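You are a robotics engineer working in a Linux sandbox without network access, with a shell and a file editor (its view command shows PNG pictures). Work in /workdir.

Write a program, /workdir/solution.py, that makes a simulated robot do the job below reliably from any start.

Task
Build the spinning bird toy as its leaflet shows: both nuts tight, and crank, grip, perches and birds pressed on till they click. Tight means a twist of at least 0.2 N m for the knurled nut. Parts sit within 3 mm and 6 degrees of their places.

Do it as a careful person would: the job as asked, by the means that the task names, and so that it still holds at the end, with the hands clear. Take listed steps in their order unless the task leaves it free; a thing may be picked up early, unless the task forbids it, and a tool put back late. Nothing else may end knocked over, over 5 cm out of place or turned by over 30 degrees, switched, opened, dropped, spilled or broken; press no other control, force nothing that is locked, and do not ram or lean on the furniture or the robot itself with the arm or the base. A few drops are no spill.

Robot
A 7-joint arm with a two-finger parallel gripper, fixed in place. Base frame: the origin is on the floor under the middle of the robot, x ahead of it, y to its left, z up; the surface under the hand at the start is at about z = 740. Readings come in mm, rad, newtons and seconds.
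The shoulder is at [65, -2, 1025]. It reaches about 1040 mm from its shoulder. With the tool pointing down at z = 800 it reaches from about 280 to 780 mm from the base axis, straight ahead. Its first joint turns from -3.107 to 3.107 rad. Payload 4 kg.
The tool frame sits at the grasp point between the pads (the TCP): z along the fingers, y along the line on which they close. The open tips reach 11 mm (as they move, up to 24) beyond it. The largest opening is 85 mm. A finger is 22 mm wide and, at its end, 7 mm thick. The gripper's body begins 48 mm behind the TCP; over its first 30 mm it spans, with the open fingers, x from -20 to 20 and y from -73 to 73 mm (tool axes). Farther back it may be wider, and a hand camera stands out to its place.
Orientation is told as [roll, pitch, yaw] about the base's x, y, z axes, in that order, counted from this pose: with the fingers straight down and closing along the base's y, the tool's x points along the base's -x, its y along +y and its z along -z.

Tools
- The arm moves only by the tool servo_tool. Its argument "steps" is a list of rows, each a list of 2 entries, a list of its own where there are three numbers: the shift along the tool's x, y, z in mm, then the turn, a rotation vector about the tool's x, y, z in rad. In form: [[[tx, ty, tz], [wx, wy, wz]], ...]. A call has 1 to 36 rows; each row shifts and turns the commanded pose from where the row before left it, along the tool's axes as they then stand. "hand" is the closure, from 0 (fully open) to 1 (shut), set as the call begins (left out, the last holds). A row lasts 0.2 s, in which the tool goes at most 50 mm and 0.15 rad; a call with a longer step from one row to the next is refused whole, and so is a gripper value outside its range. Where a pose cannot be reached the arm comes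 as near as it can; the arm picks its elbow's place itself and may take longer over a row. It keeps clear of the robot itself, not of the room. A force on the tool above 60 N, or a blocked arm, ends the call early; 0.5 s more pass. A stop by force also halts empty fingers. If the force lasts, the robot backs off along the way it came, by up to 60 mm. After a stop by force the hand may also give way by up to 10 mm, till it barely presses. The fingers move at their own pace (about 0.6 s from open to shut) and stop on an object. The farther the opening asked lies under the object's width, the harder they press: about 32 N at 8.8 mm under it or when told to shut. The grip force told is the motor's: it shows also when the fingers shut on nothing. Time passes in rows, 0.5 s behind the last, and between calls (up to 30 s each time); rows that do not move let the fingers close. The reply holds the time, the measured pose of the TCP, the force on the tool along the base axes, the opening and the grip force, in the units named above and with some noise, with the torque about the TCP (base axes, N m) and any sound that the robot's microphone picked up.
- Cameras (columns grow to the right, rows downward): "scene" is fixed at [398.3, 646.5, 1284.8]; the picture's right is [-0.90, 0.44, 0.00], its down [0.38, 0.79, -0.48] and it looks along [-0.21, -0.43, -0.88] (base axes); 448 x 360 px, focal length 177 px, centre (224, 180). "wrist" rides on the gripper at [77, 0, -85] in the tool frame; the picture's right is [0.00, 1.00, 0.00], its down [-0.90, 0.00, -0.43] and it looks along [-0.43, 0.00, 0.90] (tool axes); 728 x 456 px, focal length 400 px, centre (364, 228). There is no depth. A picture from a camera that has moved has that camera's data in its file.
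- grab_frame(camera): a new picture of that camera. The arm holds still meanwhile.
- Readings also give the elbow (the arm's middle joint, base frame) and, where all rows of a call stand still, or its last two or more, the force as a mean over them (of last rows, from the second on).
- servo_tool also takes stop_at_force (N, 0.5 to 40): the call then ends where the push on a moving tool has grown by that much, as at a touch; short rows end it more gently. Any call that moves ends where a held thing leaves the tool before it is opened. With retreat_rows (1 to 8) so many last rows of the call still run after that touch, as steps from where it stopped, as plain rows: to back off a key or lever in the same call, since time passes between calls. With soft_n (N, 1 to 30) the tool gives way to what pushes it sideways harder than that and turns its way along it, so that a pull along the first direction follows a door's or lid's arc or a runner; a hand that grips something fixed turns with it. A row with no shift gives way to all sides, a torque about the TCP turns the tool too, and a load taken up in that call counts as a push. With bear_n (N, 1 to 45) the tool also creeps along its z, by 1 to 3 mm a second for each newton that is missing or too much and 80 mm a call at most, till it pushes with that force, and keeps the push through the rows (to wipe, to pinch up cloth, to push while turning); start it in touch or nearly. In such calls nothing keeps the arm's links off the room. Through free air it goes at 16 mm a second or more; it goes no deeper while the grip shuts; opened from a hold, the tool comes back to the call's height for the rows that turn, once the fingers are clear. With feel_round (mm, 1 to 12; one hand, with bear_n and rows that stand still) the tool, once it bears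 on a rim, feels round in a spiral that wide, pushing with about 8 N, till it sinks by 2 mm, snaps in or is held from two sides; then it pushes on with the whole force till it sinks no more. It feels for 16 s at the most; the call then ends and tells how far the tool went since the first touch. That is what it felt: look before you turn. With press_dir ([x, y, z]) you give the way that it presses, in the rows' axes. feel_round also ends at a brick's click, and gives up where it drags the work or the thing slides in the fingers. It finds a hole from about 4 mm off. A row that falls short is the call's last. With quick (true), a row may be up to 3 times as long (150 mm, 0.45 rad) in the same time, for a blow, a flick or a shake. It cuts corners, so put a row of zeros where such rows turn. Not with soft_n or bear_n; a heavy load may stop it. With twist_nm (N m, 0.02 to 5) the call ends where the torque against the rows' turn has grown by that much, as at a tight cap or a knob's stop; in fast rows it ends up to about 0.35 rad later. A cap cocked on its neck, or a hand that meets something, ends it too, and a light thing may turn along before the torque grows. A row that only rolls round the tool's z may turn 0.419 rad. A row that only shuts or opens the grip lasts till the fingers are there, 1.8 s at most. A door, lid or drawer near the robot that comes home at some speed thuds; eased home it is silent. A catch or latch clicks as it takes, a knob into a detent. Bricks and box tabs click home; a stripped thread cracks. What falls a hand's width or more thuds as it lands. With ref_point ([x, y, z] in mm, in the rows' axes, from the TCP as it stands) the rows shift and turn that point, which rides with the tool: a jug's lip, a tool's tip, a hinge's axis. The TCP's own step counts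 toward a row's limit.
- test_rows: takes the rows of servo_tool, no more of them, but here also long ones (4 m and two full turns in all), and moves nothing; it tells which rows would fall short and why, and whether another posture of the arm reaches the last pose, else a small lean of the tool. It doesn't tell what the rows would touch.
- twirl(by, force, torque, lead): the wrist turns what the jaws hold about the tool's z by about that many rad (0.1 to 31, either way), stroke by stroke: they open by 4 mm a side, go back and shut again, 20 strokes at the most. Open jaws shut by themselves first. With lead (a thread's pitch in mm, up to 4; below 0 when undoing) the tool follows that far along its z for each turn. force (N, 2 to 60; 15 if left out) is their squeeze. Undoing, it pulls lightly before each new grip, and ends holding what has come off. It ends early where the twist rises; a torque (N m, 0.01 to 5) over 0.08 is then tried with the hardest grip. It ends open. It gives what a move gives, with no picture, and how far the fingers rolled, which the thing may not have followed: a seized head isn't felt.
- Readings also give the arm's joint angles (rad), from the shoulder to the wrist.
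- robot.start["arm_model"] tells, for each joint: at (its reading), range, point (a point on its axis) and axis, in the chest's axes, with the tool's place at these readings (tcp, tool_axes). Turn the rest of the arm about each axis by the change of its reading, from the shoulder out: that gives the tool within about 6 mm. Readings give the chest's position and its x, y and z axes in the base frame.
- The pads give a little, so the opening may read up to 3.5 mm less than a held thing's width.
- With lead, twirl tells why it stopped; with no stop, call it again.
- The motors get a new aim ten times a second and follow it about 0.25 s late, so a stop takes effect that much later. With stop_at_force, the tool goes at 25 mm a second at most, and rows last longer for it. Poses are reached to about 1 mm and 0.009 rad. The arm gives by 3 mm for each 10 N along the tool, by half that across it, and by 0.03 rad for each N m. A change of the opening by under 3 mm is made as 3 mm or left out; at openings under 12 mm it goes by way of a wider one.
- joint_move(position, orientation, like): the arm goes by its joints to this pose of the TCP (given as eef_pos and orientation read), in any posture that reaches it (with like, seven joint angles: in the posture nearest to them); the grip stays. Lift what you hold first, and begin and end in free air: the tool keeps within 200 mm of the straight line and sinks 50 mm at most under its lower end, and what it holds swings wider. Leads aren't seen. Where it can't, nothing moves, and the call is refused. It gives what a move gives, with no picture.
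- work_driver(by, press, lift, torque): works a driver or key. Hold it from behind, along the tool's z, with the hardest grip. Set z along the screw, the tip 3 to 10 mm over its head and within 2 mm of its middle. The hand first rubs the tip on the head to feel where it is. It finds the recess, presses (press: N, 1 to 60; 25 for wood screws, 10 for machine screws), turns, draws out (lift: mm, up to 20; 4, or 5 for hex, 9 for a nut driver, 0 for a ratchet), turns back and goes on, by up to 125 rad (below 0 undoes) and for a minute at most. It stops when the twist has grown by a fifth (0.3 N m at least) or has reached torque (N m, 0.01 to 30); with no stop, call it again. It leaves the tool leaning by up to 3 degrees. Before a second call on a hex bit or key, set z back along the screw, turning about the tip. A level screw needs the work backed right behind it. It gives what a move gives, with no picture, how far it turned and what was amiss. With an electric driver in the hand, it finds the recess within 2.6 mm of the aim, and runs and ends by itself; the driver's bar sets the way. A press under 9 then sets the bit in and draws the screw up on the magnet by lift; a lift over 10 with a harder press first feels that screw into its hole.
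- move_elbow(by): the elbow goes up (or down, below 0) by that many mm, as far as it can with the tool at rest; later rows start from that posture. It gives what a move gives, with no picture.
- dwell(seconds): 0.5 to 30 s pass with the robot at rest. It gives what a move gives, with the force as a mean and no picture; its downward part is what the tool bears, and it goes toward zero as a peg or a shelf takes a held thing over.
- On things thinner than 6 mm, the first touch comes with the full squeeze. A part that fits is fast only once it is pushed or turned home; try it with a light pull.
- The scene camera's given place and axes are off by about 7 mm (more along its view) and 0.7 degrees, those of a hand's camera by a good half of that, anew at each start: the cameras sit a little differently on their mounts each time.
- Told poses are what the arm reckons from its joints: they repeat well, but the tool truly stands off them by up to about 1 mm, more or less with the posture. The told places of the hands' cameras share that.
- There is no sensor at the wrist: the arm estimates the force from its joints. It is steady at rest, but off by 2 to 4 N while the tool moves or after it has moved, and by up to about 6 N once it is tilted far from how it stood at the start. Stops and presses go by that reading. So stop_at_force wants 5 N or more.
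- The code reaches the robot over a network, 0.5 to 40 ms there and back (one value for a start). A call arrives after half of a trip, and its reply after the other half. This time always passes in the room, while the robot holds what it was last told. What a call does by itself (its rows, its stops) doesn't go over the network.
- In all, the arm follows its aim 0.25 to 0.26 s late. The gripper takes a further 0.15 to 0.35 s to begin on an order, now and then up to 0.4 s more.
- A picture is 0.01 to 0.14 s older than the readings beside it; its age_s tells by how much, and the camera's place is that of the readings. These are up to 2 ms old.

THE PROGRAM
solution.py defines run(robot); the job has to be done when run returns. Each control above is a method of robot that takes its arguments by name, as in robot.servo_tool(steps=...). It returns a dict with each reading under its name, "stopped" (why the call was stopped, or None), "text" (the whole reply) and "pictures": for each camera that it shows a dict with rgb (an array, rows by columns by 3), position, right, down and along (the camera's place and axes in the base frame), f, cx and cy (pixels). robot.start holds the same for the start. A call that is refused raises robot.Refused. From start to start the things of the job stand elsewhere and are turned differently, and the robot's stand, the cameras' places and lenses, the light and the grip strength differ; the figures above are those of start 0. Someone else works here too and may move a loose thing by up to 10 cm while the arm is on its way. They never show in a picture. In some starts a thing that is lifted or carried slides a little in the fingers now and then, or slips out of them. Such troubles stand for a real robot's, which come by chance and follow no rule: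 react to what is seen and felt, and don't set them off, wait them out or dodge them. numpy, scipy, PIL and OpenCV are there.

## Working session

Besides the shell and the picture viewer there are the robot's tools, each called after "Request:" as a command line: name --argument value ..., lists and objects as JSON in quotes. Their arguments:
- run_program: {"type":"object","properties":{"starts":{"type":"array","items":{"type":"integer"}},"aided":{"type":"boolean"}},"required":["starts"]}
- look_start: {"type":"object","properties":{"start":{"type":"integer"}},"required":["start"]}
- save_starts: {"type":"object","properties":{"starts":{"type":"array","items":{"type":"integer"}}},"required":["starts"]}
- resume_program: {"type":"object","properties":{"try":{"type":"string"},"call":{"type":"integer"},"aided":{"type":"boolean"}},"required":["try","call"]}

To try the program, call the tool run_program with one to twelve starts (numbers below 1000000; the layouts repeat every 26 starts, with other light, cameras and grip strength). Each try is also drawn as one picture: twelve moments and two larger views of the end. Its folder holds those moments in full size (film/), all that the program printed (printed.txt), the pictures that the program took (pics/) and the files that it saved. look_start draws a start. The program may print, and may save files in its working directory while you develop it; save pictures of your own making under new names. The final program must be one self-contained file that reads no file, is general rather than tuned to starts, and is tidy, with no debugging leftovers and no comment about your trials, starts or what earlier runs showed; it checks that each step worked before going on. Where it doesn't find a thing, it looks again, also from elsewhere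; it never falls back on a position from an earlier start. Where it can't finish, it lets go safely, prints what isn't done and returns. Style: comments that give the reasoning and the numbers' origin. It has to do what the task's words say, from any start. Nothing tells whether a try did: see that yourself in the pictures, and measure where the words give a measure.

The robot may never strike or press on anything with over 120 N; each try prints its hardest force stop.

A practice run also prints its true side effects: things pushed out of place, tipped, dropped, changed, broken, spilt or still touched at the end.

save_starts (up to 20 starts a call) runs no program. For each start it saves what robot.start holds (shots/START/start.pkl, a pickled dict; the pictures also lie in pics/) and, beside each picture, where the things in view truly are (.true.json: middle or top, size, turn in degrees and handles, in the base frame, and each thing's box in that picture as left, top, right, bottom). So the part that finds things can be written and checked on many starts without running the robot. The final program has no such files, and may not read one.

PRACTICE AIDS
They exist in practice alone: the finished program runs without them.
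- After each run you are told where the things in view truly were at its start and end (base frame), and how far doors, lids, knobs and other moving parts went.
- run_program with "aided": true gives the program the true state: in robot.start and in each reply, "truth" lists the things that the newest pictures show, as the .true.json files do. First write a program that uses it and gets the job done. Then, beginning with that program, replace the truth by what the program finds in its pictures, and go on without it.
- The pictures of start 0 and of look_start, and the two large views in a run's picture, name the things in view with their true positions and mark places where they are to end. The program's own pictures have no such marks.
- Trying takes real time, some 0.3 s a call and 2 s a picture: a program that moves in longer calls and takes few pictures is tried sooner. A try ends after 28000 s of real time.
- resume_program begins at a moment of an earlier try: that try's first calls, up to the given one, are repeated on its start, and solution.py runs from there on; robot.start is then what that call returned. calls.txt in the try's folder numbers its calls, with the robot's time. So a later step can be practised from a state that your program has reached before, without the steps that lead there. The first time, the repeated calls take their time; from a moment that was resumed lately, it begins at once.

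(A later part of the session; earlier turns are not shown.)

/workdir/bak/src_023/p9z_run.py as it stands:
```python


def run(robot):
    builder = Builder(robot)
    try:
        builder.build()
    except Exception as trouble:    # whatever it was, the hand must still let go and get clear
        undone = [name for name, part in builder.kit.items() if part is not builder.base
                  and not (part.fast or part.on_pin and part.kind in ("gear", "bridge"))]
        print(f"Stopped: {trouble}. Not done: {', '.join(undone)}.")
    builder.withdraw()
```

View /workdir/v/s.png

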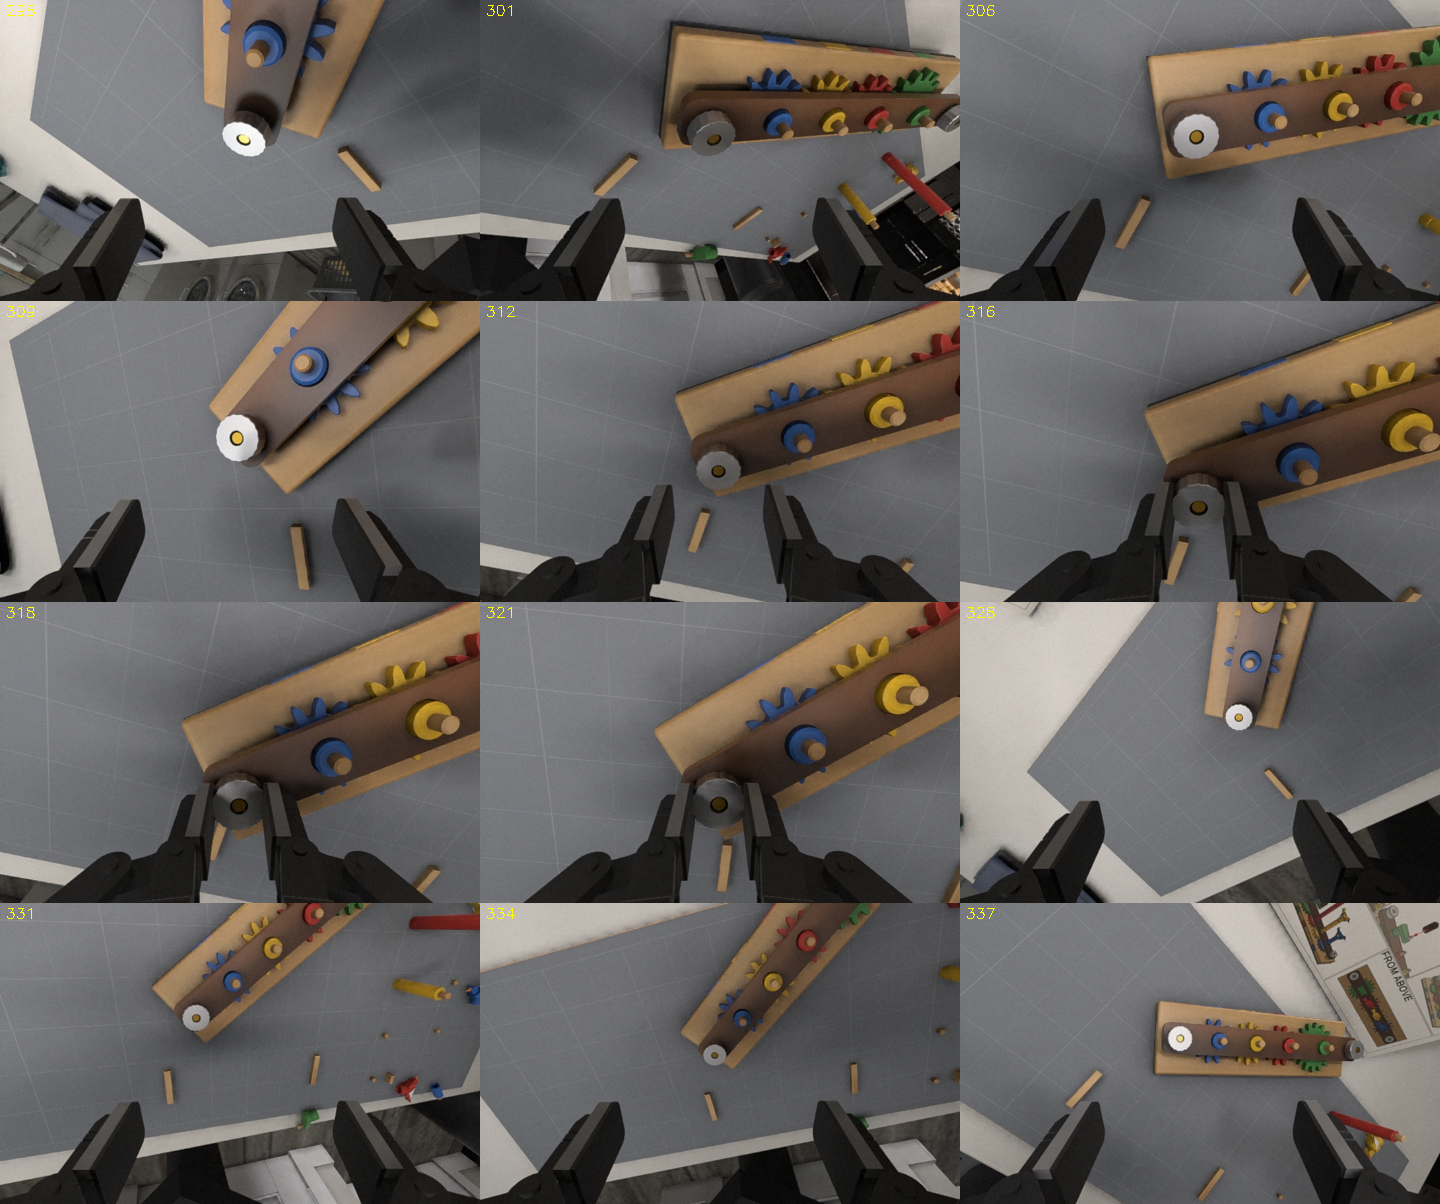

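```bash
cd /workdir && wc -l src/* && cat src/p9_build.py
```

```text
   113 src/p1_geom.py
   174 src/p2_parts.py
   232 src/p3_arm.py
   374 src/p4_vision.py
   174 src/p5_room.py
   369 src/p6_plan.py
   261 src/p7_find.py
   335 src/p8_observe.py
   474 src/p9_build.py
    15 src/p9z_run.py
  2521 total


# ----------------------------------------------------------------------------------------------
# The job
# ----------------------------------------------------------------------------------------------

ATTEMPTS = 10        # for each part
NUT_PITCH = 1.25     # the studs are M8
NUT_TORQUE = 0.3     # N m: the task asks for 0.2, and the wrist's estimate is not exact
GRIPPED_PUSH = 22.0  # N: beyond this a part slides between the pads
FULL_PUSH = 50.0     # N: push fits need up to 45, and the robot stops by itself at 60
PRESSED_ON = ("crank", "grip", "perch", "bird")


class Builder(Observer):
    opening = OPEN   # the opening that has room where the hand last went in
    last_fit = 1.0   # how well the held part fitted its last picture

    def up(self):
        return self.base.pose[:3, 2]

    def seats(self, part):
        """The poses in which the part may be mounted."""
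        seat = pose(carry(part.parent.pose, part.seat), self.base.pose[:3, :3])
        if part.kind == "gear" and part.name != "green gear":
            # Where the gear before it shows a tooth, this one must show a gap.
            before = self.kit[list(self.kit)[list(self.kit).index(part.name) - 1]]
            phase = heading((inv(self.base.pose) @ before.pose)[:3, 0]) * before.symmetry
            seat = seat @ turned(Z * (np.pi + (np.pi - phase) / part.symmetry))
        return seat @ spins(part.freedom)

    # -- taking and putting down

    def take(self, part, picks):
        """Takes the part by the first of the picks that there is a way to."""
        arm = self.arm
        for option in picks:
            part.tried.append(option.tool)
            if self.travel(option.tool @ pose(-Z * APPROACH), option.opening):
                break
        else:
            raise Trouble(f"there is no way to the {part.name}")
        self.opening, hold, view = option.opening, option.hold, self.snap()
        # Someone may have moved it meanwhile. If it is merely hard to see, later tries ask less.
        place, quality = fit(part.shape, option.place, [view], (6, 3, 2), self.others(part),
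                             (option.place, option.place, [0.4] * 3 + [0.01] * 3))
        self.log("pregrasp", part, quality, place, [view])  #DEV
        if quality < 0.48 - 0.06 * len(part.tried):
            raise Trouble(f"the {part.name} is no longer where it was")
        goal = place @ hold.tool
        arm.go([goal @ pose(-Z * 12)])
        if arm.feel_to(goal, 8) > 3:
            raise Trouble(f"something is in the way at the {part.name}")
        arm.follow([], width=0, rest=1, touch=True)
        self.log("closed", part, arm.width, apart(arm.tool, goal), arm.force)  #DEV
        if not -5 < arm.width - hold.width < 2.5:
            raise Trouble(f"the fingers missed the {part.name}")
        self.part, self.hold, self.held, self.last_fit = part, hold, inv(hold.tool), 1.0
        self.check_hold()
        arm.go([moved(arm.aim, Z * LIFT)], step=10, rest=1)
        self.check_hold()

    def has_dropped(self):
        return self.arm.width < 0.55 * self.hold.width

    def check_hold(self):
        """Sees how the part sits in the fingers. Returns the view and how well the part fits it."""
        part, view, others = self.part, self.snap(), self.others()
        if self.has_dropped():
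            raise Trouble(f"the {part.name} has slipped out")
        expected = view.tool @ self.held
        pads = view.tool @ pose(Z * (tip_reach(self.arm.width) - 6))

        def best_of(starts, reaches, spread):
            return max((fit(part.shape, start, [view], reach, others, (start, pads, spread), keen=True)
                        for start in starts for reach in reaches), key=lambda found: found[1])

        place, quality = best_of([expected], [(3, 2), (8, 5, 3, 2)], [0.6, 0.6, 0.6, 0.015, 0.04, 0.015])
        # If it fits clearly worse than before, it may have slid along the pads or swung between
        # them, or else have been squared up by them. Such a pose must then fit clearly better.
        down = -Z + pads[:3, 1] * pads[2, 1]
        slides = [(Y * turn, drop) for turn in rad([0, -7, 7, -15, 15, -25, 25]) for drop in (-5, 0, 4, 9)]
        turns = [(axis * turn, 0) for axis in (X, Y, Z) for turn in rad([-8, 8, -18, 18])]
        for moves, bar, loose in ((slides, 0.78 * self.last_fit, 0.02), (turns, GOOD_FIT, 0.1)):
            if quality < bar:
                starts = [moved(pads @ turned(turn) @ inv(pads) @ expected, down * drop)
                          for turn, drop in moves]
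                other = best_of(starts, [(11, 6, 3, 2)], [2, 1.2, 2, loose, 0.1, loose])
                self.log("slid", part, quality, other[1])  #DEV
                if other[1] > max(quality + 0.14, GOOD_FIT):
                    place, quality = other
        self.log("hold", part, quality, place, [view])  #DEV
        if quality > 0.35:
            self.held, view.hand[part.shape] = inv(view.tool) @ place, place
            self.last_fit = max(quality, 0.65)
        return view, quality

    def present_hold(self):
        hold = copy.copy(self.hold)
        hold.tool = inv(self.held)
        return hold

    def back_off(self):
        self.arm.follow([], width=self.opening, rest=1, touch=True)
        self.arm.go([self.arm.aim @ pose(-Z * APPROACH)], step=15)

    def let_go(self, place):
        """Opens the fingers on a part that has been set down in that pose, and backs off."""
        self.put(self.part, place)
        self.part.tried, self.part = [], None
        self.back_off()

    def put_down(self, planned=()):
        """Puts the held part down in one of the planned ways, or else in any way."""
        arm = self.arm
        for option in itertools.chain(planned, parking_options(self.room, self.part, self.present_hold())):
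            if self.travel(moved(option.place @ inv(self.held), Z * 20)):
                break
        else:
            raise Trouble(f"there is no way to put the {self.part.name} down")
        self.check_hold()
        goal = option.place @ inv(self.held)
        arm.go([moved(goal, Z * 7)])
        arm.feel_to(moved(goal, -Z * 0.5), 6)
        self.opening = option.opening
        self.let_go(arm.tool @ self.held)

    def move_part(self, part, ends):
        """Lays the part down in a free place, if it can be so that one of the holds can be had there."""
        room, usual = self.room, (part.holds, part.same_poses())
        plan = staging_plan(room, part, *usual, ends)
        if plan is None:
            makeshift = makeshift_holds(room, part), part.pose[None]
            plan = staging_plan(room, part, *makeshift, ends)
            self.log("awkward", part, len(makeshift[0]), plan is not None)  #DEV
        if plan:
            self.take(part, [plan[0]])
            self.put_down([plan[1]])
            return True
        for holds, places in (usual, makeshift):
            picks = direct_picks(room, part, places, dict.fromkeys(holds, 0))
            if picks:
                self.take(part, picks)
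                self.put_down()
                return True
        return False

    def set_aside(self, part):
        self.log("aside", part)  #DEV
        self.locate(part)
        return self.move_part(part, {hold: 0 for hold in part.holds if hold.final})

    def neighbours(self, point, without):
        """The loose parts that are most in the way there: tall ones count as nearer."""
        def nearness(part):
            cloud = self.room.clouds[part.name]
            return np.min(length((cloud - point)[:, :2]) - 0.8 * (cloud[:, 2] - TABLE_Z))
        parts = [part for part in self.loose_parts(without) if part.pose is not None and nearness(part) < 70]
        return sorted(parts, key=nearness)[:3]

    def make_room(self, point, without):
        if not any(self.set_aside(part) for part in self.neighbours(point, without)):
            raise Trouble(f"there is no room to work with the {without.name}")

    def set_free(self, part):
        """Sets aside a neighbour that alone bars all usual holds on the part. Returns whether it has."""
        def can_take(*without):
            return best_options(self.room, options(self.room, part.holds, part.same_poses()),
                                self.room.obstacles([part.name, *without]), PICK_MARGINS, LIFT, 1)
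        return not can_take() and any(can_take(other.name) and self.set_aside(other)
                                      for other in self.neighbours(part.middle(), part))

    def fetch(self, part):
        """Gets the part into a hold in which it can be mounted, laying it down anew if need be."""
        for _ in range(6):
            self.untwist()
            self.locate(part)
            seats, ends = self.seats(part), {}
            for hold in part.holds:
                for option in mounting_options(self.room, part, hold, seats)[:1] if hold.final else ():
                    ends[hold] = option.cost - hold.cost
            picks = direct_picks(self.room, part, part.same_poses(), ends)
            self.log("plan", part, len(ends), [(o.cost, o.opening, o.tool[:3, 2]) for o in picks])  #DEV
            if picks:
                return self.take(part, picks)
            if not ends:
                self.make_room(seats[0][:3, 3], part)
            elif not (self.set_free(part) or self.move_part(part, ends)):
                self.make_room(part.middle(), part)
        raise Trouble(f"the {part.name} will not lie so that it can be mounted")

    def place_base(self):
        """Moves the base if it is too far out to turn the nuts, or leaves no room to take the bridge."""
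        base, bridge = self.base, self.kit["bridge"]
        # Beside the bridge's half width of 17 mm, a finger needs 16.
        hems_in = bridge.pose is not None and length(self.room.clouds["base"] - bridge.middle()).min() < 33
        if stud_strain(base.pose) < 0.72 and not hems_in:
            return
        self.locate(base)
        places = base_places(self.room, base)
        if not len(places):
            self.make_room(self.room.board[:3, 3], base)
            raise Trouble("there was no room for the base")
        self.take(base, direct_picks(self.room, base, base.same_poses(), dict.fromkeys(base.holds, 0)))
        points = self.room.obstacles([base.name])
        self.put_down(option for place in places for option in best_options(
            self.room, options(self.room, [self.present_hold()], place[None]), points, RELEASE_MARGINS, 20))
        self.locate(base)

    # -- mounting

    def line_up(self, part):
        """Brings the held part just above its pin and checks both. Returns the seat to aim for."""
        doubted = False
        for _ in range(5):
            found = mounting_options(self.room, part, self.present_hold(), self.seats(part))
            # Once near, it keeps to the seat that it is over.
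            found.sort(key=lambda option: not self.is_near(option.tool))
            option = next((option for option in found
                           if self.travel(moved(option.tool, self.up() * (part.entry + HOVER)))), None)
            if option is None:
                raise Trouble(f"there is no way to the {part.name}'s place")
            view, quality = self.check_hold()
            if quality < 0.35:
                raise Trouble(f"the {part.name} cannot be made out in the fingers")
            shift = self.pin_shift(part, view)
            if shift is None and not doubted:
                doubted = True
                self.locate(self.base)
                continue
            distance, angle = apart(option.tool @ self.held, option.place)
            if distance < 2.5 and angle < rad(4):
                self.opening = option.opening
                return option.place if shift is None else moved(option.place, shift)
        raise Trouble(f"the {part.name} does not keep still in the fingers")

    def pin_shift(self, part, view):
        """How far the part's pin stands from where it was thought to be; None if that is not seen."""
        for carrier in dict.fromkeys([part.parent, self.base]):
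            tilt = 0.008 if carrier.kind == "perch" else 0.002    # a gear has some play on its pin
            spin = 0.002 if carrier is self.base else 0.02
            place, quality = fit(carrier.shape, carrier.pose, [view], (6, 3, 2), self.others(carrier),
                                 (carrier.pose, carrier.pose, [0.3, 0.3, 0.1, tilt, tilt, spin]))
            self.log("parent", carrier, quality, place, [view])  #DEV
            if quality > 0.45:
                pin = carry(part.parent.pose, part.seat)
                return carry(place @ inv(carrier.pose), pin) - pin
        return None

    def is_near(self, tool):
        distance, angle = apart(tool, self.arm.tool)
        return distance < 60 and angle < 0.35

    def height(self, seat):
        """How far the held part is above its seat, going by the arm."""
        return (inv(seat) @ self.arm.tool @ self.held)[2, 3]

    def slide_on(self, part):
        """Lowers the held part onto its pin as far as it goes lightly. Returns its seat."""
        arm = self.arm
        for _ in range(3):
            seat, up = self.line_up(part), self.up()
            tool = seat @ inv(self.held)
            # Gears and bridge go right down; the others are on once their hole has taken the pin.
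            on = 2.5 if part.kind in ("gear", "bridge") else part.entry - 3
            arm.go([moved(tool, up * (part.entry + 2))], rest=1)
            arm.feel_to(moved(tool, -up * 1.2), 7)
            self.state("down", tool)  #DEV
            if self.height(seat) > max(on, 10 * (part.kind == "gear")):    # it bears on the pin's top
                arm.follow([], rest=3, bear_n=8, feel_round=4, press_dir=(-up @ arm.aim[:3, :3]).tolist())
                self.state("feel", tool)  #DEV
            if part.kind == "gear" and on < self.height(seat) < 10:
                self.mesh(part, seat, on)
            off = (inv(seat) @ arm.tool @ self.held)[:3, 3]
            # Lower than the pin's top, but far to the side, it has slipped down beside the pin.
            if off[2] < on and length(off[:2]) < 5:
                return seat
            lifted = moved(arm.tool, up * (part.entry + HOVER - self.height(seat)))
            arm.go([lifted], step=5, rest=1)
        raise Trouble(f"the {part.name} will not go onto its pin")

    def mesh(self, gear, seat, on):
        """Turns a gear that rests on its neighbour's teeth a little either way, till it drops in."""
        arm, up = self.arm, self.up()
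        start, height = arm.tool @ self.held, self.height(seat)
        for share in (0.2, -0.2, 0.4, -0.4):
            tool = start @ turned(Z * TURN / gear.symmetry * share) @ inv(self.held)
            arm.follow([moved(tool, up * 2)], step=3, turn_step=0.06, touch=True)
            arm.feel_to(moved(tool, -up * (height + 1.2)), 7)
            self.state("mesh", tool)  #DEV
            if self.height(seat) < on:
                return

    def press(self, most, travel):
        """Pushes down along the pins till a click, that force or that travel; then eases off.

        The arm gives about 1 mm for each newton, partly sideways, which is steered against.
        """
        arm, up = self.arm, self.up()
        clicks, start, force = arm.clicks, arm.tool, arm.force @ up
        for _ in range(24):
            gone = arm.tool[:3, 3] - start[:3, 3]
            if arm.clicks > clicks or arm.force @ up - min(force, 0) > most or -gone @ up > travel:
                break
            aside = gone - up * (gone @ up)
            if not arm.follow([moved(arm.aim, -up * 2.5 - 0.6 * aside)], step=1.5, touch=True):
                break
            self.state("press", start)  #DEV
        arm.follow([pose(start[:3, 3] + up * ((arm.tool[:3, 3] - start[:3, 3]) @ up), start[:3, :3])],
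                   step=8, touch=True)

    def reach_in(self, part, holds, margins):
        """Brings the empty hand in line with one of these holds on a mounted part. Returns its pose."""
        places = part.same_poses()
        for option in best_options(self.room, options(self.room, holds, places),
                                   self.room.obstacles([part.name]), margins, 0, 5):
            if self.travel(option.tool @ pose(-Z * APPROACH), option.opening):
                self.opening = option.opening
                self.arm.go([option.tool @ pose(-Z * 12)], rest=1)
                return option.tool
        raise Trouble(f"there is no way to the {part.name}")

    def press_home(self, part):
        """Presses on the part's top with the shut fingertips, which can push harder than a grip."""
        arm, clicks = self.arm, self.arm.clicks
        tool = self.reach_in(part, part.presses, [0.1])
        arm.feel_to(moved(tool, -self.up() * 3), 7)
        self.state("top", tool)  #DEV
        if arm.clicks == clicks:
            self.press(FULL_PUSH, 10)
        part.fast = arm.clicks > clicks
        arm.go([arm.aim @ pose(-Z * APPROACH)], step=15)

    def clear_sweep(self, nut):
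        """Sets aside what the hand would hit as it spins the nut."""
        tools = self.seats(nut) @ nut.holds[0].tool
        for part in self.loose_parts(nut):
            if part.pose is not None and min(self.room.clearance(tool, 42, self.room.clouds[part.name])[0]
                                             for tool in tools) < 6:
                if not self.set_aside(part):
                    raise Trouble(f"the {part.name} is in the way of the nuts")

    def tighten(self, nut):
        """Spins the nut, which the fingers are round, down its stud till the torque is reached."""
        arm, up = self.arm, self.up()
        lowest = carry(nut.pose, nut.holds[0].tool[:3, 3]) + up
        height = (arm.tool[:3, 3] - lowest) @ up
        for _ in range(6):    # it takes 6 or 7 turns, and a call makes about 2.5
            stopped = arm.call("twirl", by=31, lead=NUT_PITCH, torque=NUT_TORQUE, force=15)["stopped"]
            self.state("twirl", nut.pose @ nut.holds[0].tool)  #DEV
            if stopped and "torque asked" in stopped:
                nut.fast = True
                break
            height = max(height - 2.5 * NUT_PITCH, 0)    # the hand does not always follow the nut down
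            arm.follow([pose(lowest + up * height, arm.aim[:3, :3])], step=5, rest=1)
        self.back_off()

    def undo(self, nut):
        """Takes off a nut that has jammed above its seat."""
        self.arm.feel_to(self.reach_in(nut, nut.holds[:1], RELEASE_MARGINS), 8)
        for _ in range(4):
            if self.arm.call("twirl", by=-31, lead=-NUT_PITCH, force=15)["stopped"]:
                break
        self.back_off()

    def mount(self, part):
        """Does whatever is still to do for this part, and checks that it sits right."""
        arm = self.arm
        if not part.on_pin:
            if self.part is not part:
                if part.kind == "nut":
                    self.clear_sweep(part)
                self.fetch(part)
            clicks = arm.clicks
            seat = self.slide_on(part)
            if part.kind == "nut":
                if self.height(seat) < 3:    # the right way up, it meets the thread 7 mm above its seat
                    raise Trouble(f"the {part.name} has found no thread")
                self.put(part, seat)
                self.part, part.on_pin = None, True
                self.tighten(part)
            else:
                if part.kind in PRESSED_ON and arm.clicks == clicks:
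                    self.press(GRIPPED_PUSH, self.height(seat) + 2.5)
                part.on_pin = True
                try:
                    self.let_go(seat)
                finally:
                    part.fast = arm.clicks > clicks
        elif part.kind == "nut" and not part.fast:
            arm.feel_to(self.reach_in(part, part.holds[:1], RELEASE_MARGINS), 8)
            self.tighten(part)
        for last in (False, True):
            height = self.inspect(part, part.pose)
            if part.fast and part.kind in PRESSED_ON:    # the click is the surest sign
                return
            if height is None or height > part.entry - 2.5:
                part.on_pin = part.fast = False
                raise Trouble(f"the {part.name} is not on its pin")
            if part.kind not in PRESSED_ON or last:
                break
            self.press_home(part)
        if part.kind == "nut" and not part.fast:
            raise Trouble(f"the {part.name} is not tight yet")
        if height > (0.7 if part.kind in PRESSED_ON else 2.0):
            if part.kind == "nut":
                self.undo(part)
            self.put(part, moved(part.pose, self.up() * height))
            part.on_pin = part.fast = False
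            raise Trouble(f"the {part.name} sits {height:.1f} mm too high")

    # -- when things go wrong

    def recover(self, keep):
        """Gets the hand clear. With keep, a part that is still held stays in it for another try."""
        arm = self.arm
        if self.part and self.has_dropped():
            self.put(self.part, arm.tool @ self.held)
            self.part.tried, self.part = [], None
        if self.part is None:
            arm.follow([], width=self.opening, rest=1, touch=True)
            arm.follow([arm.aim @ pose(-Z * APPROACH)], step=15)
            return
        arm.follow([moved(arm.aim, Z * LIFT)], step=10)
        if not keep:
            self.check_hold()
            self.put_down()

    def look_again(self):
        """Finds the toy and all loose parts anew."""
        self.locate(self.base)
        views = self.scan()
        for part in self.loose_parts():
            self.forget(part)
        self.find_parts(self.loose_parts(), views, self.board_chart(4.0))

    def persist(self, step, *arguments):
        """Runs a step again and again, with more thorough recovery each time, till it has worked."""
        for attempt in range(ATTEMPTS):
            try:
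                if attempt:
                    self.recover(keep=attempt == 1 and self.part in arguments and self.hold.final)
                if attempt in (3, 5, 8) and self.leaflet is not None:
                    self.look_again()
                return step(*arguments)
            except Exception as trouble:    # a refused call or a fit that breaks down counts as well
                self.log("TROUBLE", repr(trouble), self.arm.reply["stopped"])  #DEV
                print(f"Setback: {trouble}.")
        raise Trouble(f"{ATTEMPTS} attempts at one step have failed")

    def build(self):
        self.persist(self.survey)
        self.persist(self.place_base)
        for part in list(self.kit.values())[1:]:
            self.checkpoint(part.name)  #DEV
            self.persist(self.mount, part)

    def lower_here(self):
        """The last resort for a part that cannot be put down in a planned way."""
        arm = self.arm
        arm.feel_to(moved(arm.aim, Z * (TABLE_Z - arm.aim[2, 3])), 6)
        self.opening = min(arm.width + 10, OPEN)
        self.let_go(arm.tool @ self.held)

    def withdraw(self):
        """Puts down whatever is held, and lifts the hand well clear of everything."""
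        for step in (lambda: self.part and self.recover(keep=False),
                     lambda: self.part and self.lower_here(),
                     lambda: self.travel(within_span(moved(self.arm.aim, Z * max(
                         TABLE_Z + 300 - self.arm.aim[2, 3], 0))))):
            try:
                step()
            except Exception as trouble:    # whatever it was, the later steps must still run
                print(f"While getting clear: {trouble}.")
```

```bash
cd /workdir && cat src/p8_observe.py src/p9z_run.py
```

```text
# ----------------------------------------------------------------------------------------------
# Looking: the observer moves the hand camera about and keeps track of where everything is
# ----------------------------------------------------------------------------------------------

GOOD_FIT = 0.5       # a right pose lays 0.65 to 0.9 of the outline on edges, a wrong one under 0.4
SCAN_HEIGHT = 340.0  # from here the hand passes over everything, and a nut is still 30 pixels wide


class Observer:
    def __init__(self, robot):
        self.robot, self.arm, self.room, self.kit = robot, Arm(robot), Room(), make_kit()
        self.base = self.kit["base"]
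        self.leaflet = None
        self.part = self.hold = self.held = None     # what is in the hand, how, and its pose there

    def log(self, *words):  #DEV
        pass  #DEV
  #DEV
    def put(self, part, place):
        part.pose = place
        self.room.clouds[part.name] = carry(place, part.shape.skin()[0])

    def forget(self, part):
        part.pose = None
        self.room.clouds.pop(part.name, None)

    def put_toy(self, place):
        """Notes a new pose of the base, and so of all that is mounted on it."""
        shift = place @ inv(self.base.pose)
        for part in self.kit.values():
            if part is self.base or part.on_pin:
                self.put(part, shift @ part.pose)

    def loose_parts(self, *without):
        return [part for part in self.kit.values()
                if part is not self.base and not part.on_pin and part not in without]

    def others(self, *without):
        return [(part.shape, part.pose) for part in self.kit.values()
                if part.pose is not None and part is not self.part and part not in without]

    def covers(self, colour=None, *without):
        """What to blank out of a view: the leaflet and the known parts, or where they show that colour."""
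        found = []
        for shape, place in self.others(*without):
            rings = [(own, circle(radius, z, x)) for own, x, z, radius, _ in shape.circles]
            found += [(carry(place, corners), int(colour not in (None, own)))
                      for own, corners in shape.pieces + rings]
        return sorted(found, key=lambda cover: cover[0][:, 2].max()) + leaflet_tiles(self.leaflet)

    # -- getting about

    def snap(self):
        reply = self.robot.grab_frame(camera="wrist")
        view = View(reply["pictures"]["wrist"], self.arm.width, self.arm.screws, self.arm.errors)
        self.frame = reply  #DEV
        if self.part:
            view.hand[self.part.shape] = view.tool @ self.held
        return view

    def surroundings(self):
        """The points to keep clear of, and those of what is held (in the tool frame)."""
        if self.part is None:
            return self.room.obstacles(), None
        return self.room.obstacles([self.part.name]), carry(self.held, self.part.shape.skin(5.0)[0])

    def travel(self, goal, width=None, may_untwist=True):
        """Goes to the goal through free air. Returns False if there is no way."""
        arm, (points, load) = self.arm, self.surroundings()
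        widths = [arm.width] if width is None else sorted([arm.width, width], reverse=True)
        out_of_reach = False
        for on_the_way in widths:    # where room is short, the fingers are at their narrower opening
            for poses in ways(self.room, arm.aim, goal, on_the_way, points, load, arm.joints[6]):
                if not arm.reaches(poses):
                    self.log("refused", arm.joints, arm.why)  #DEV
                    out_of_reach = True
                    continue
                if on_the_way < arm.width:
                    arm.go([], width=width)
                late = on_the_way < (width or 0)
                arm.go(poses, width=None if late else width, rest=1)
                if late:
                    arm.go([], width=width)
                return True
        return out_of_reach and may_untwist and self.untwist() and self.travel(goal, width, False)

    def untwist(self):
        """Restores the arm's posture if it has drifted, high up. Returns whether it has done so."""
        arm = self.arm
        if not arm.is_twisted():
            return False
        towards, (points, load) = heading(arm.aim[:3, 3] - SHOULDER), self.surroundings()
        self.log("untwist", arm.joints)  #DEV
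        # The wrist keeps its spin for now, as joint 7 may be near its end.
        high = outlook(towards)
        high[:3, :3] = tool_axes(lean_of(high), spin_of(arm.aim))
        for poses in itertools.islice(ways(self.room, arm.aim, high, arm.width, points, load, 0.0), 1):
            arm.follow(poses, rest=1)
        done = arm.tool[2, 3] > TABLE_Z + 280 and arm.untwist(towards)
        self.log("untwisted", done, arm.joints)  #DEV
        return done

    def look(self, target, distance, wish):
        """A view of the target from where wish, given the directions to the camera, is least."""
        tools, backs = viewpoints(target, distance)
        strains = strain(tools)
        costs = (wish(backs, tools) + 3 * strains ** 2 + 1e3 * (strains > 0.9)
                 + length(tools[:, :3, 3] - self.arm.aim[:3, 3]) / 300
                 + 0.3 * np.abs(last_joint(tools) - self.arm.joints[6]))
        points, load = self.surroundings()
        around = points[np.abs(length(points - target) - distance / 2 - 20) < distance / 2 - 20] - target
        tries = 0
        for index in np.argsort(costs):
            if costs[index] > 500 or tries == 8:
                break
            along = around @ backs[index]
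            if (np.any((along > 0) & (length(around) ** 2 - along ** 2 < 12 ** 2))
                    or min(self.room.clearance(tools[index], OPEN, points, load)) < 12):
                continue
            tries += 1
            if self.travel(tools[index], None if self.part else OPEN):
                return self.snap()
        return None

    def look_round(self, target, distance, count=2, slant=0.4, views=()):
        """So many more views of the target, from directions 40 degrees apart where that can be."""
        views = list(views)
        for _ in range(count):
            def wish(backs, _):
                return 3 * np.abs(angle_between(backs, Z) - slant) + sum(
                    8 * np.maximum(0.7 - angle_between(backs, view.eye - target), 0) for view in views)
            view = self.look(target, distance, wish) or self.look(target, distance + 70, wish)
            views += [view] if view else []
        if not views:
            raise Trouble("there is no place to look from")
        return views

    def scan(self, across=30.0):
        """Views straight down along the board, so close together that three show each spot."""
        board = self.room.board
        targets = carry(board, [[along, across, 0] for along in np.arange(-440, 441, 110)])
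        if length(targets[-1] - self.arm.aim[:3, 3]) < length(targets[0] - self.arm.aim[:3, 3]):
            targets = targets[::-1]
        views = [self.look(target, SCAN_HEIGHT, lambda backs, tools: 4 * angle_between(backs, Z)
                           + 2 * np.abs(tools[:, :3, 1] @ board[:3, 0])) for target in targets]
        return [view for view in views if view]

    def overview(self, headings):
        """Views outwards from a ring that lies higher than anything on the table."""
        arm, views = self.arm, []
        for towards in sorted(rad(headings), reverse=bool(heading(arm.aim[:3, 3]) > 0.3)):
            if (views or arm.untwist(towards)) and self.travel(outlook(towards), OPEN):
                views.append(self.snap())
                arm.rebias(views[-1].tool, 1 / len(views))
        return views

    # -- finding things

    def board_chart(self, cell):
        """The board and a strip of the table round it."""
        return Chart(self.room.board, -BOARD_HALF - [130, 80], BOARD_HALF + [130, 150], cell)

    def survey(self):
        """Finds the board, the leaflet and all parts, and calibrates the camera on the base."""
        room, high = self.room, self.overview([70, 35, 0, -35])
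        room.board, score = find_board(high)
        if score < 0.015:    # a board in plain sight gives 0.025 to 0.06
            high += self.overview([105, 52, 17, -17, -70])
            room.board, score = find_board(high)
        if score < 0.01:
            raise Trouble("the work board is not to be seen")
        views = self.scan()
        chart = self.board_chart(4.0)
        room.clouds["leaflet"] = leaflet_cloud(find_leaflet(high + views, room.board), 20)
        room.clouds["unsorted"] = np.vstack([coloured_points(colour, views, chart, np.arange(10, 116, 8))
                                             for colour in PINS])
        close = self.calibrate(find_plank(self.base, views, chart, BASE_HEIGHT))
        for view in high + views:
            view.correct(self.arm.errors)
        room.set_board(find_board(views, room.board)[0])
        self.leaflet = find_leaflet(high + views + close, room.board)
        room.clouds["leaflet"] = leaflet_cloud(self.leaflet, 6)
        self.find_parts(self.loose_parts(), views, self.board_chart(4.0))
        del room.clouds["unsorted"]
        # The board carries wooden pegs and a cradle, up to 13 mm high, that fingertips could meet.
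        tops = coloured_points("wood", views, Chart(room.board, 6 - BOARD_HALF, BOARD_HALF - 6, 2.0),
                               (4, 7, 10, 13), self.covers(), 0.5)
        room.clouds["fixtures"] = np.vstack([tops, tops - 4 * Z])
        self.log("survey", views + high)  #DEV

    def calibrate(self, places):
        """Views of the base with the wrist spun all round give the errors of camera and joints."""
        self.put(self.base, places[0])
        views = [self.look(places[0][:3, 3], distance, lambda backs, tools: 4 * np.abs(
                 angle_between(backs, Z) - slant) + 3 * np.abs(last_joint(tools) - joint))
                 for joint, slant, distance in ((0, 0.1, 260), (-1.4, 0.7, 200), (-2.4, 0.3, 200),
                                                (-2.4, 0.8, 230), (0, 0.8, 200), (1.4, 0.7, 200),
                                                (2.4, 0.3, 170), (2.4, 0.8, 230))]
        views = [view for view in views if view]
        if len(views) < 4:
            raise Trouble("the base cannot be seen from enough sides")
        errors, place, quality = max((calibrate(BASE, place, views) for place in places),
                                     key=lambda found: found[2])
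        self.log("calibrate", self.base, quality, place, views)  #DEV
        if quality < 0.6:
            raise Trouble("the views of the base do not agree")
        self.arm.errors = errors
        self.log("errors", errors[:3], errors[3:] * 1e3)  #DEV
        for view in views:
            view.correct(errors)
        self.put(self.base, place)
        return views

    def find_parts(self, parts, views, chart, sure=False):
        """Looks for the parts on the chart.

        What is known already is blanked out of the views, so the dull parts come last. A part
        that is still missing may lie on another, or in an odd attitude that fits badly from afar.
        """
        parts = sorted(parts, key=lambda part: {"bridge": -1, "grip": 1, "nut": 2}.get(part.kind, 0))
        for least, on_others in ((0.58, False), (GOOD_FIT, True), (0.3, False))[:3 - sure]:
            for part in parts:
                if part.pose is None:
                    place, quality = self.find_part(part, views, chart, on_others)
                    if quality > least:
                        self.put(part, self.settled(part, place))

    def find_part(self, part, views, chart, on_others):
        colour, planks = part.shape.colour, []
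        covers = self.covers(colour if on_others and part.kind != "nut" else None)
        if part.kind in ("base", "bridge"):
            planks = [find_plank(part, views, chart, top, covers)
                      for top in ((BASE_HEIGHT,) if part is self.base else (15, 45))]
            middles = [carry(places[0], part.shape.middle) for places in planks]
        elif part.kind == "nut":
            if on_others:
                covers = leaflet_tiles(self.leaflet) + [(carry(place, NUT.corners), 0) for shape, place in
                                                        self.others() if shape is NUT]
            middles = round_points(views, chart, covers, 30 if on_others else 4)[:12 if on_others else 6]
        else:
            heights = np.arange(-7, max(PERCHES.get(colour, 0), 30 * on_others) + 50, chart.cell)
            middles = heaps(coloured_points(colour, views, chart, heights, covers), part.shape.radius + 4)[:5]
        best = None, 0.0
        for index, middle in enumerate(middles):
            near = views_of(middle, views)
            if len(near) > 1 and best[1] < 0.66 and all(length(middle - dud) > 15 for dud in part.duds):
                starts = ([planks[index]] if planks
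                          else guesses(self.room, part, middle, near, self.covers(colour)))
                place, quality = best_fit(self.room, part, starts, near, self.others(part))
                self.log("candidate", part, quality, place, near)  #DEV
                best = max(best, (place, quality), key=lambda found: found[1])
        return best

    def settled(self, part, place):
        """The pose, set right by the knowledge that a loose part rests on what is under it."""
        if part is self.base:
            return place
        resting, angle = nearest_rest(part, place)
        # Outlines give the tilt to 2 degrees; that of the short, dark grip only to 4.
        place = resting if angle < rad(6 if part.kind == "grip" else 3.5) else place
        depth = sunk(self.room, part, place)
        return moved(place, Z * depth) if -1.5 < depth < 3 else place

    def measure(self, part):
        """Looks at a loose part closely. Returns whether it is about where it was thought to be."""
        big = part.kind in ("base", "bridge")
        views, best, distance = [], (part.pose, 0.0), max(150, 110 + 1.1 * part.shape.radius)
        for count, slant in ((2 + big, 0.4), (2, 0.75)):
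            views = self.look_round(part.middle(), distance, count, slant, views)
            starts = [[part.pose, best[0]] + [part.pose @ turned(Z * np.pi)] * (part.kind == "bridge")]
            if not big:
                covers = self.covers(part.shape.colour, part)
                starts = itertools.chain(starts, guesses(self.room, part, part.middle(), views, covers))
            best = place, quality = best_fit(self.room, part, starts, views, self.others(part))
            self.log("measure", part, quality, place, views)  #DEV
            if not 0.3 < quality < 0.6:    # else more views may settle it
                break
        if quality > GOOD_FIT and part is self.base:
            self.put_toy(place)
        elif quality > GOOD_FIT:
            self.put(part, self.settled(part, place))
        return quality > GOOD_FIT

    def search(self, part):
        """Looks for a part that has gone: first round its last place, then all over the table."""
        old, last = part.pose, None if part.pose is None else part.middle()
        self.forget(part)
        try:
            if last is not None:
                last[2], span = self.room.board[2, 3], 170 + part.shape.radius
                # Aiming 45 mm up keeps the line of sight clear of the toy, on which it may lie.
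                self.find_parts([part], self.look_round(last + Z * 45, SCAN_HEIGHT - 45, 3, 0.35),
                                Chart(pose(last), (-span, -span), (span, span), 4.0), sure=True)
            if part.pose is None:
                self.find_parts([part], self.scan(-70) + self.scan(130), self.board_chart(4.0))
        finally:
            if part is self.base:    # what is mounted has gone with it
                found, part.pose = old if part.pose is None else part.pose, old
                # The gears hide the rings that tell its ends apart; a push does not turn it round.
                self.put_toy(found @ turned(Z * np.pi * (found[:3, 0] @ old[:3, 0] < 0)))
        if part.pose is None:
            part.duds = []
            raise Trouble(f"the {part.name} is nowhere to be seen")

    def locate(self, part):
        """Measures where the part is, after a search if it is not where it was."""
        if part.pose is not None and self.measure(part):
            return
        for _ in range(3):
            self.search(part)
            if self.measure(part):
                return
            part.duds.append(part.middle())
        raise Trouble(f"the {part.name} cannot be made out")

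    def inspect(self, part, seat):
        """Looks at a part that has been put on. Returns its height above its seat, or None."""
        views = self.look_round(carry(seat, part.shape.middle), max(150, 110 + 0.9 * part.shape.radius),
                                slant=0.8)
        others, prior = self.others(part), (seat, seat, [0.5, 0.5, 5, 0.005, 0.005, 1])
        places = [moved(seat, Z * up) for up in (0, 4, 8)]
        place, quality = max((fit(part.shape, place, views, (6, 4, 2), others, prior) for place in places),
                             key=lambda found: found[1])
        if quality < GOOD_FIT and part.symmetry < ROUND and part.freedom > 1:    # it may have been spun
            places = [seat @ turned(Z * angle / part.symmetry) for angle in rad(np.arange(0, 360, 20))]
            place, quality = max((fit(part.shape, place, views, (8, 4, 2), others, (place, *prior[1:]))
                                  for place in places), key=lambda found: found[1])
        self.log("inspect", part, quality, place, views)  #DEV
        if quality < 0.35:
            return None
        own = inv(seat) @ place
        self.put(part, seat @ turned(Z * heading(own[:3, 0])))
        return own[2, 3]


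def run(robot):
    builder = Builder(robot)
    try:
        builder.build()
    except Trouble as trouble:
        print(f"Stopped: {trouble}.")
    builder.withdraw()
    undone = [name for name, part in builder.kit.items() if part is not builder.base
              and not (part.fast or part.on_pin and part.kind in ("gear", "bridge"))]
    if undone:
        print(f"Not on, not tight or not heard to click: {', '.join(undone)}.")
    else:
        print("The toy is built: both nuts are tight and every push fit has clicked.")
```

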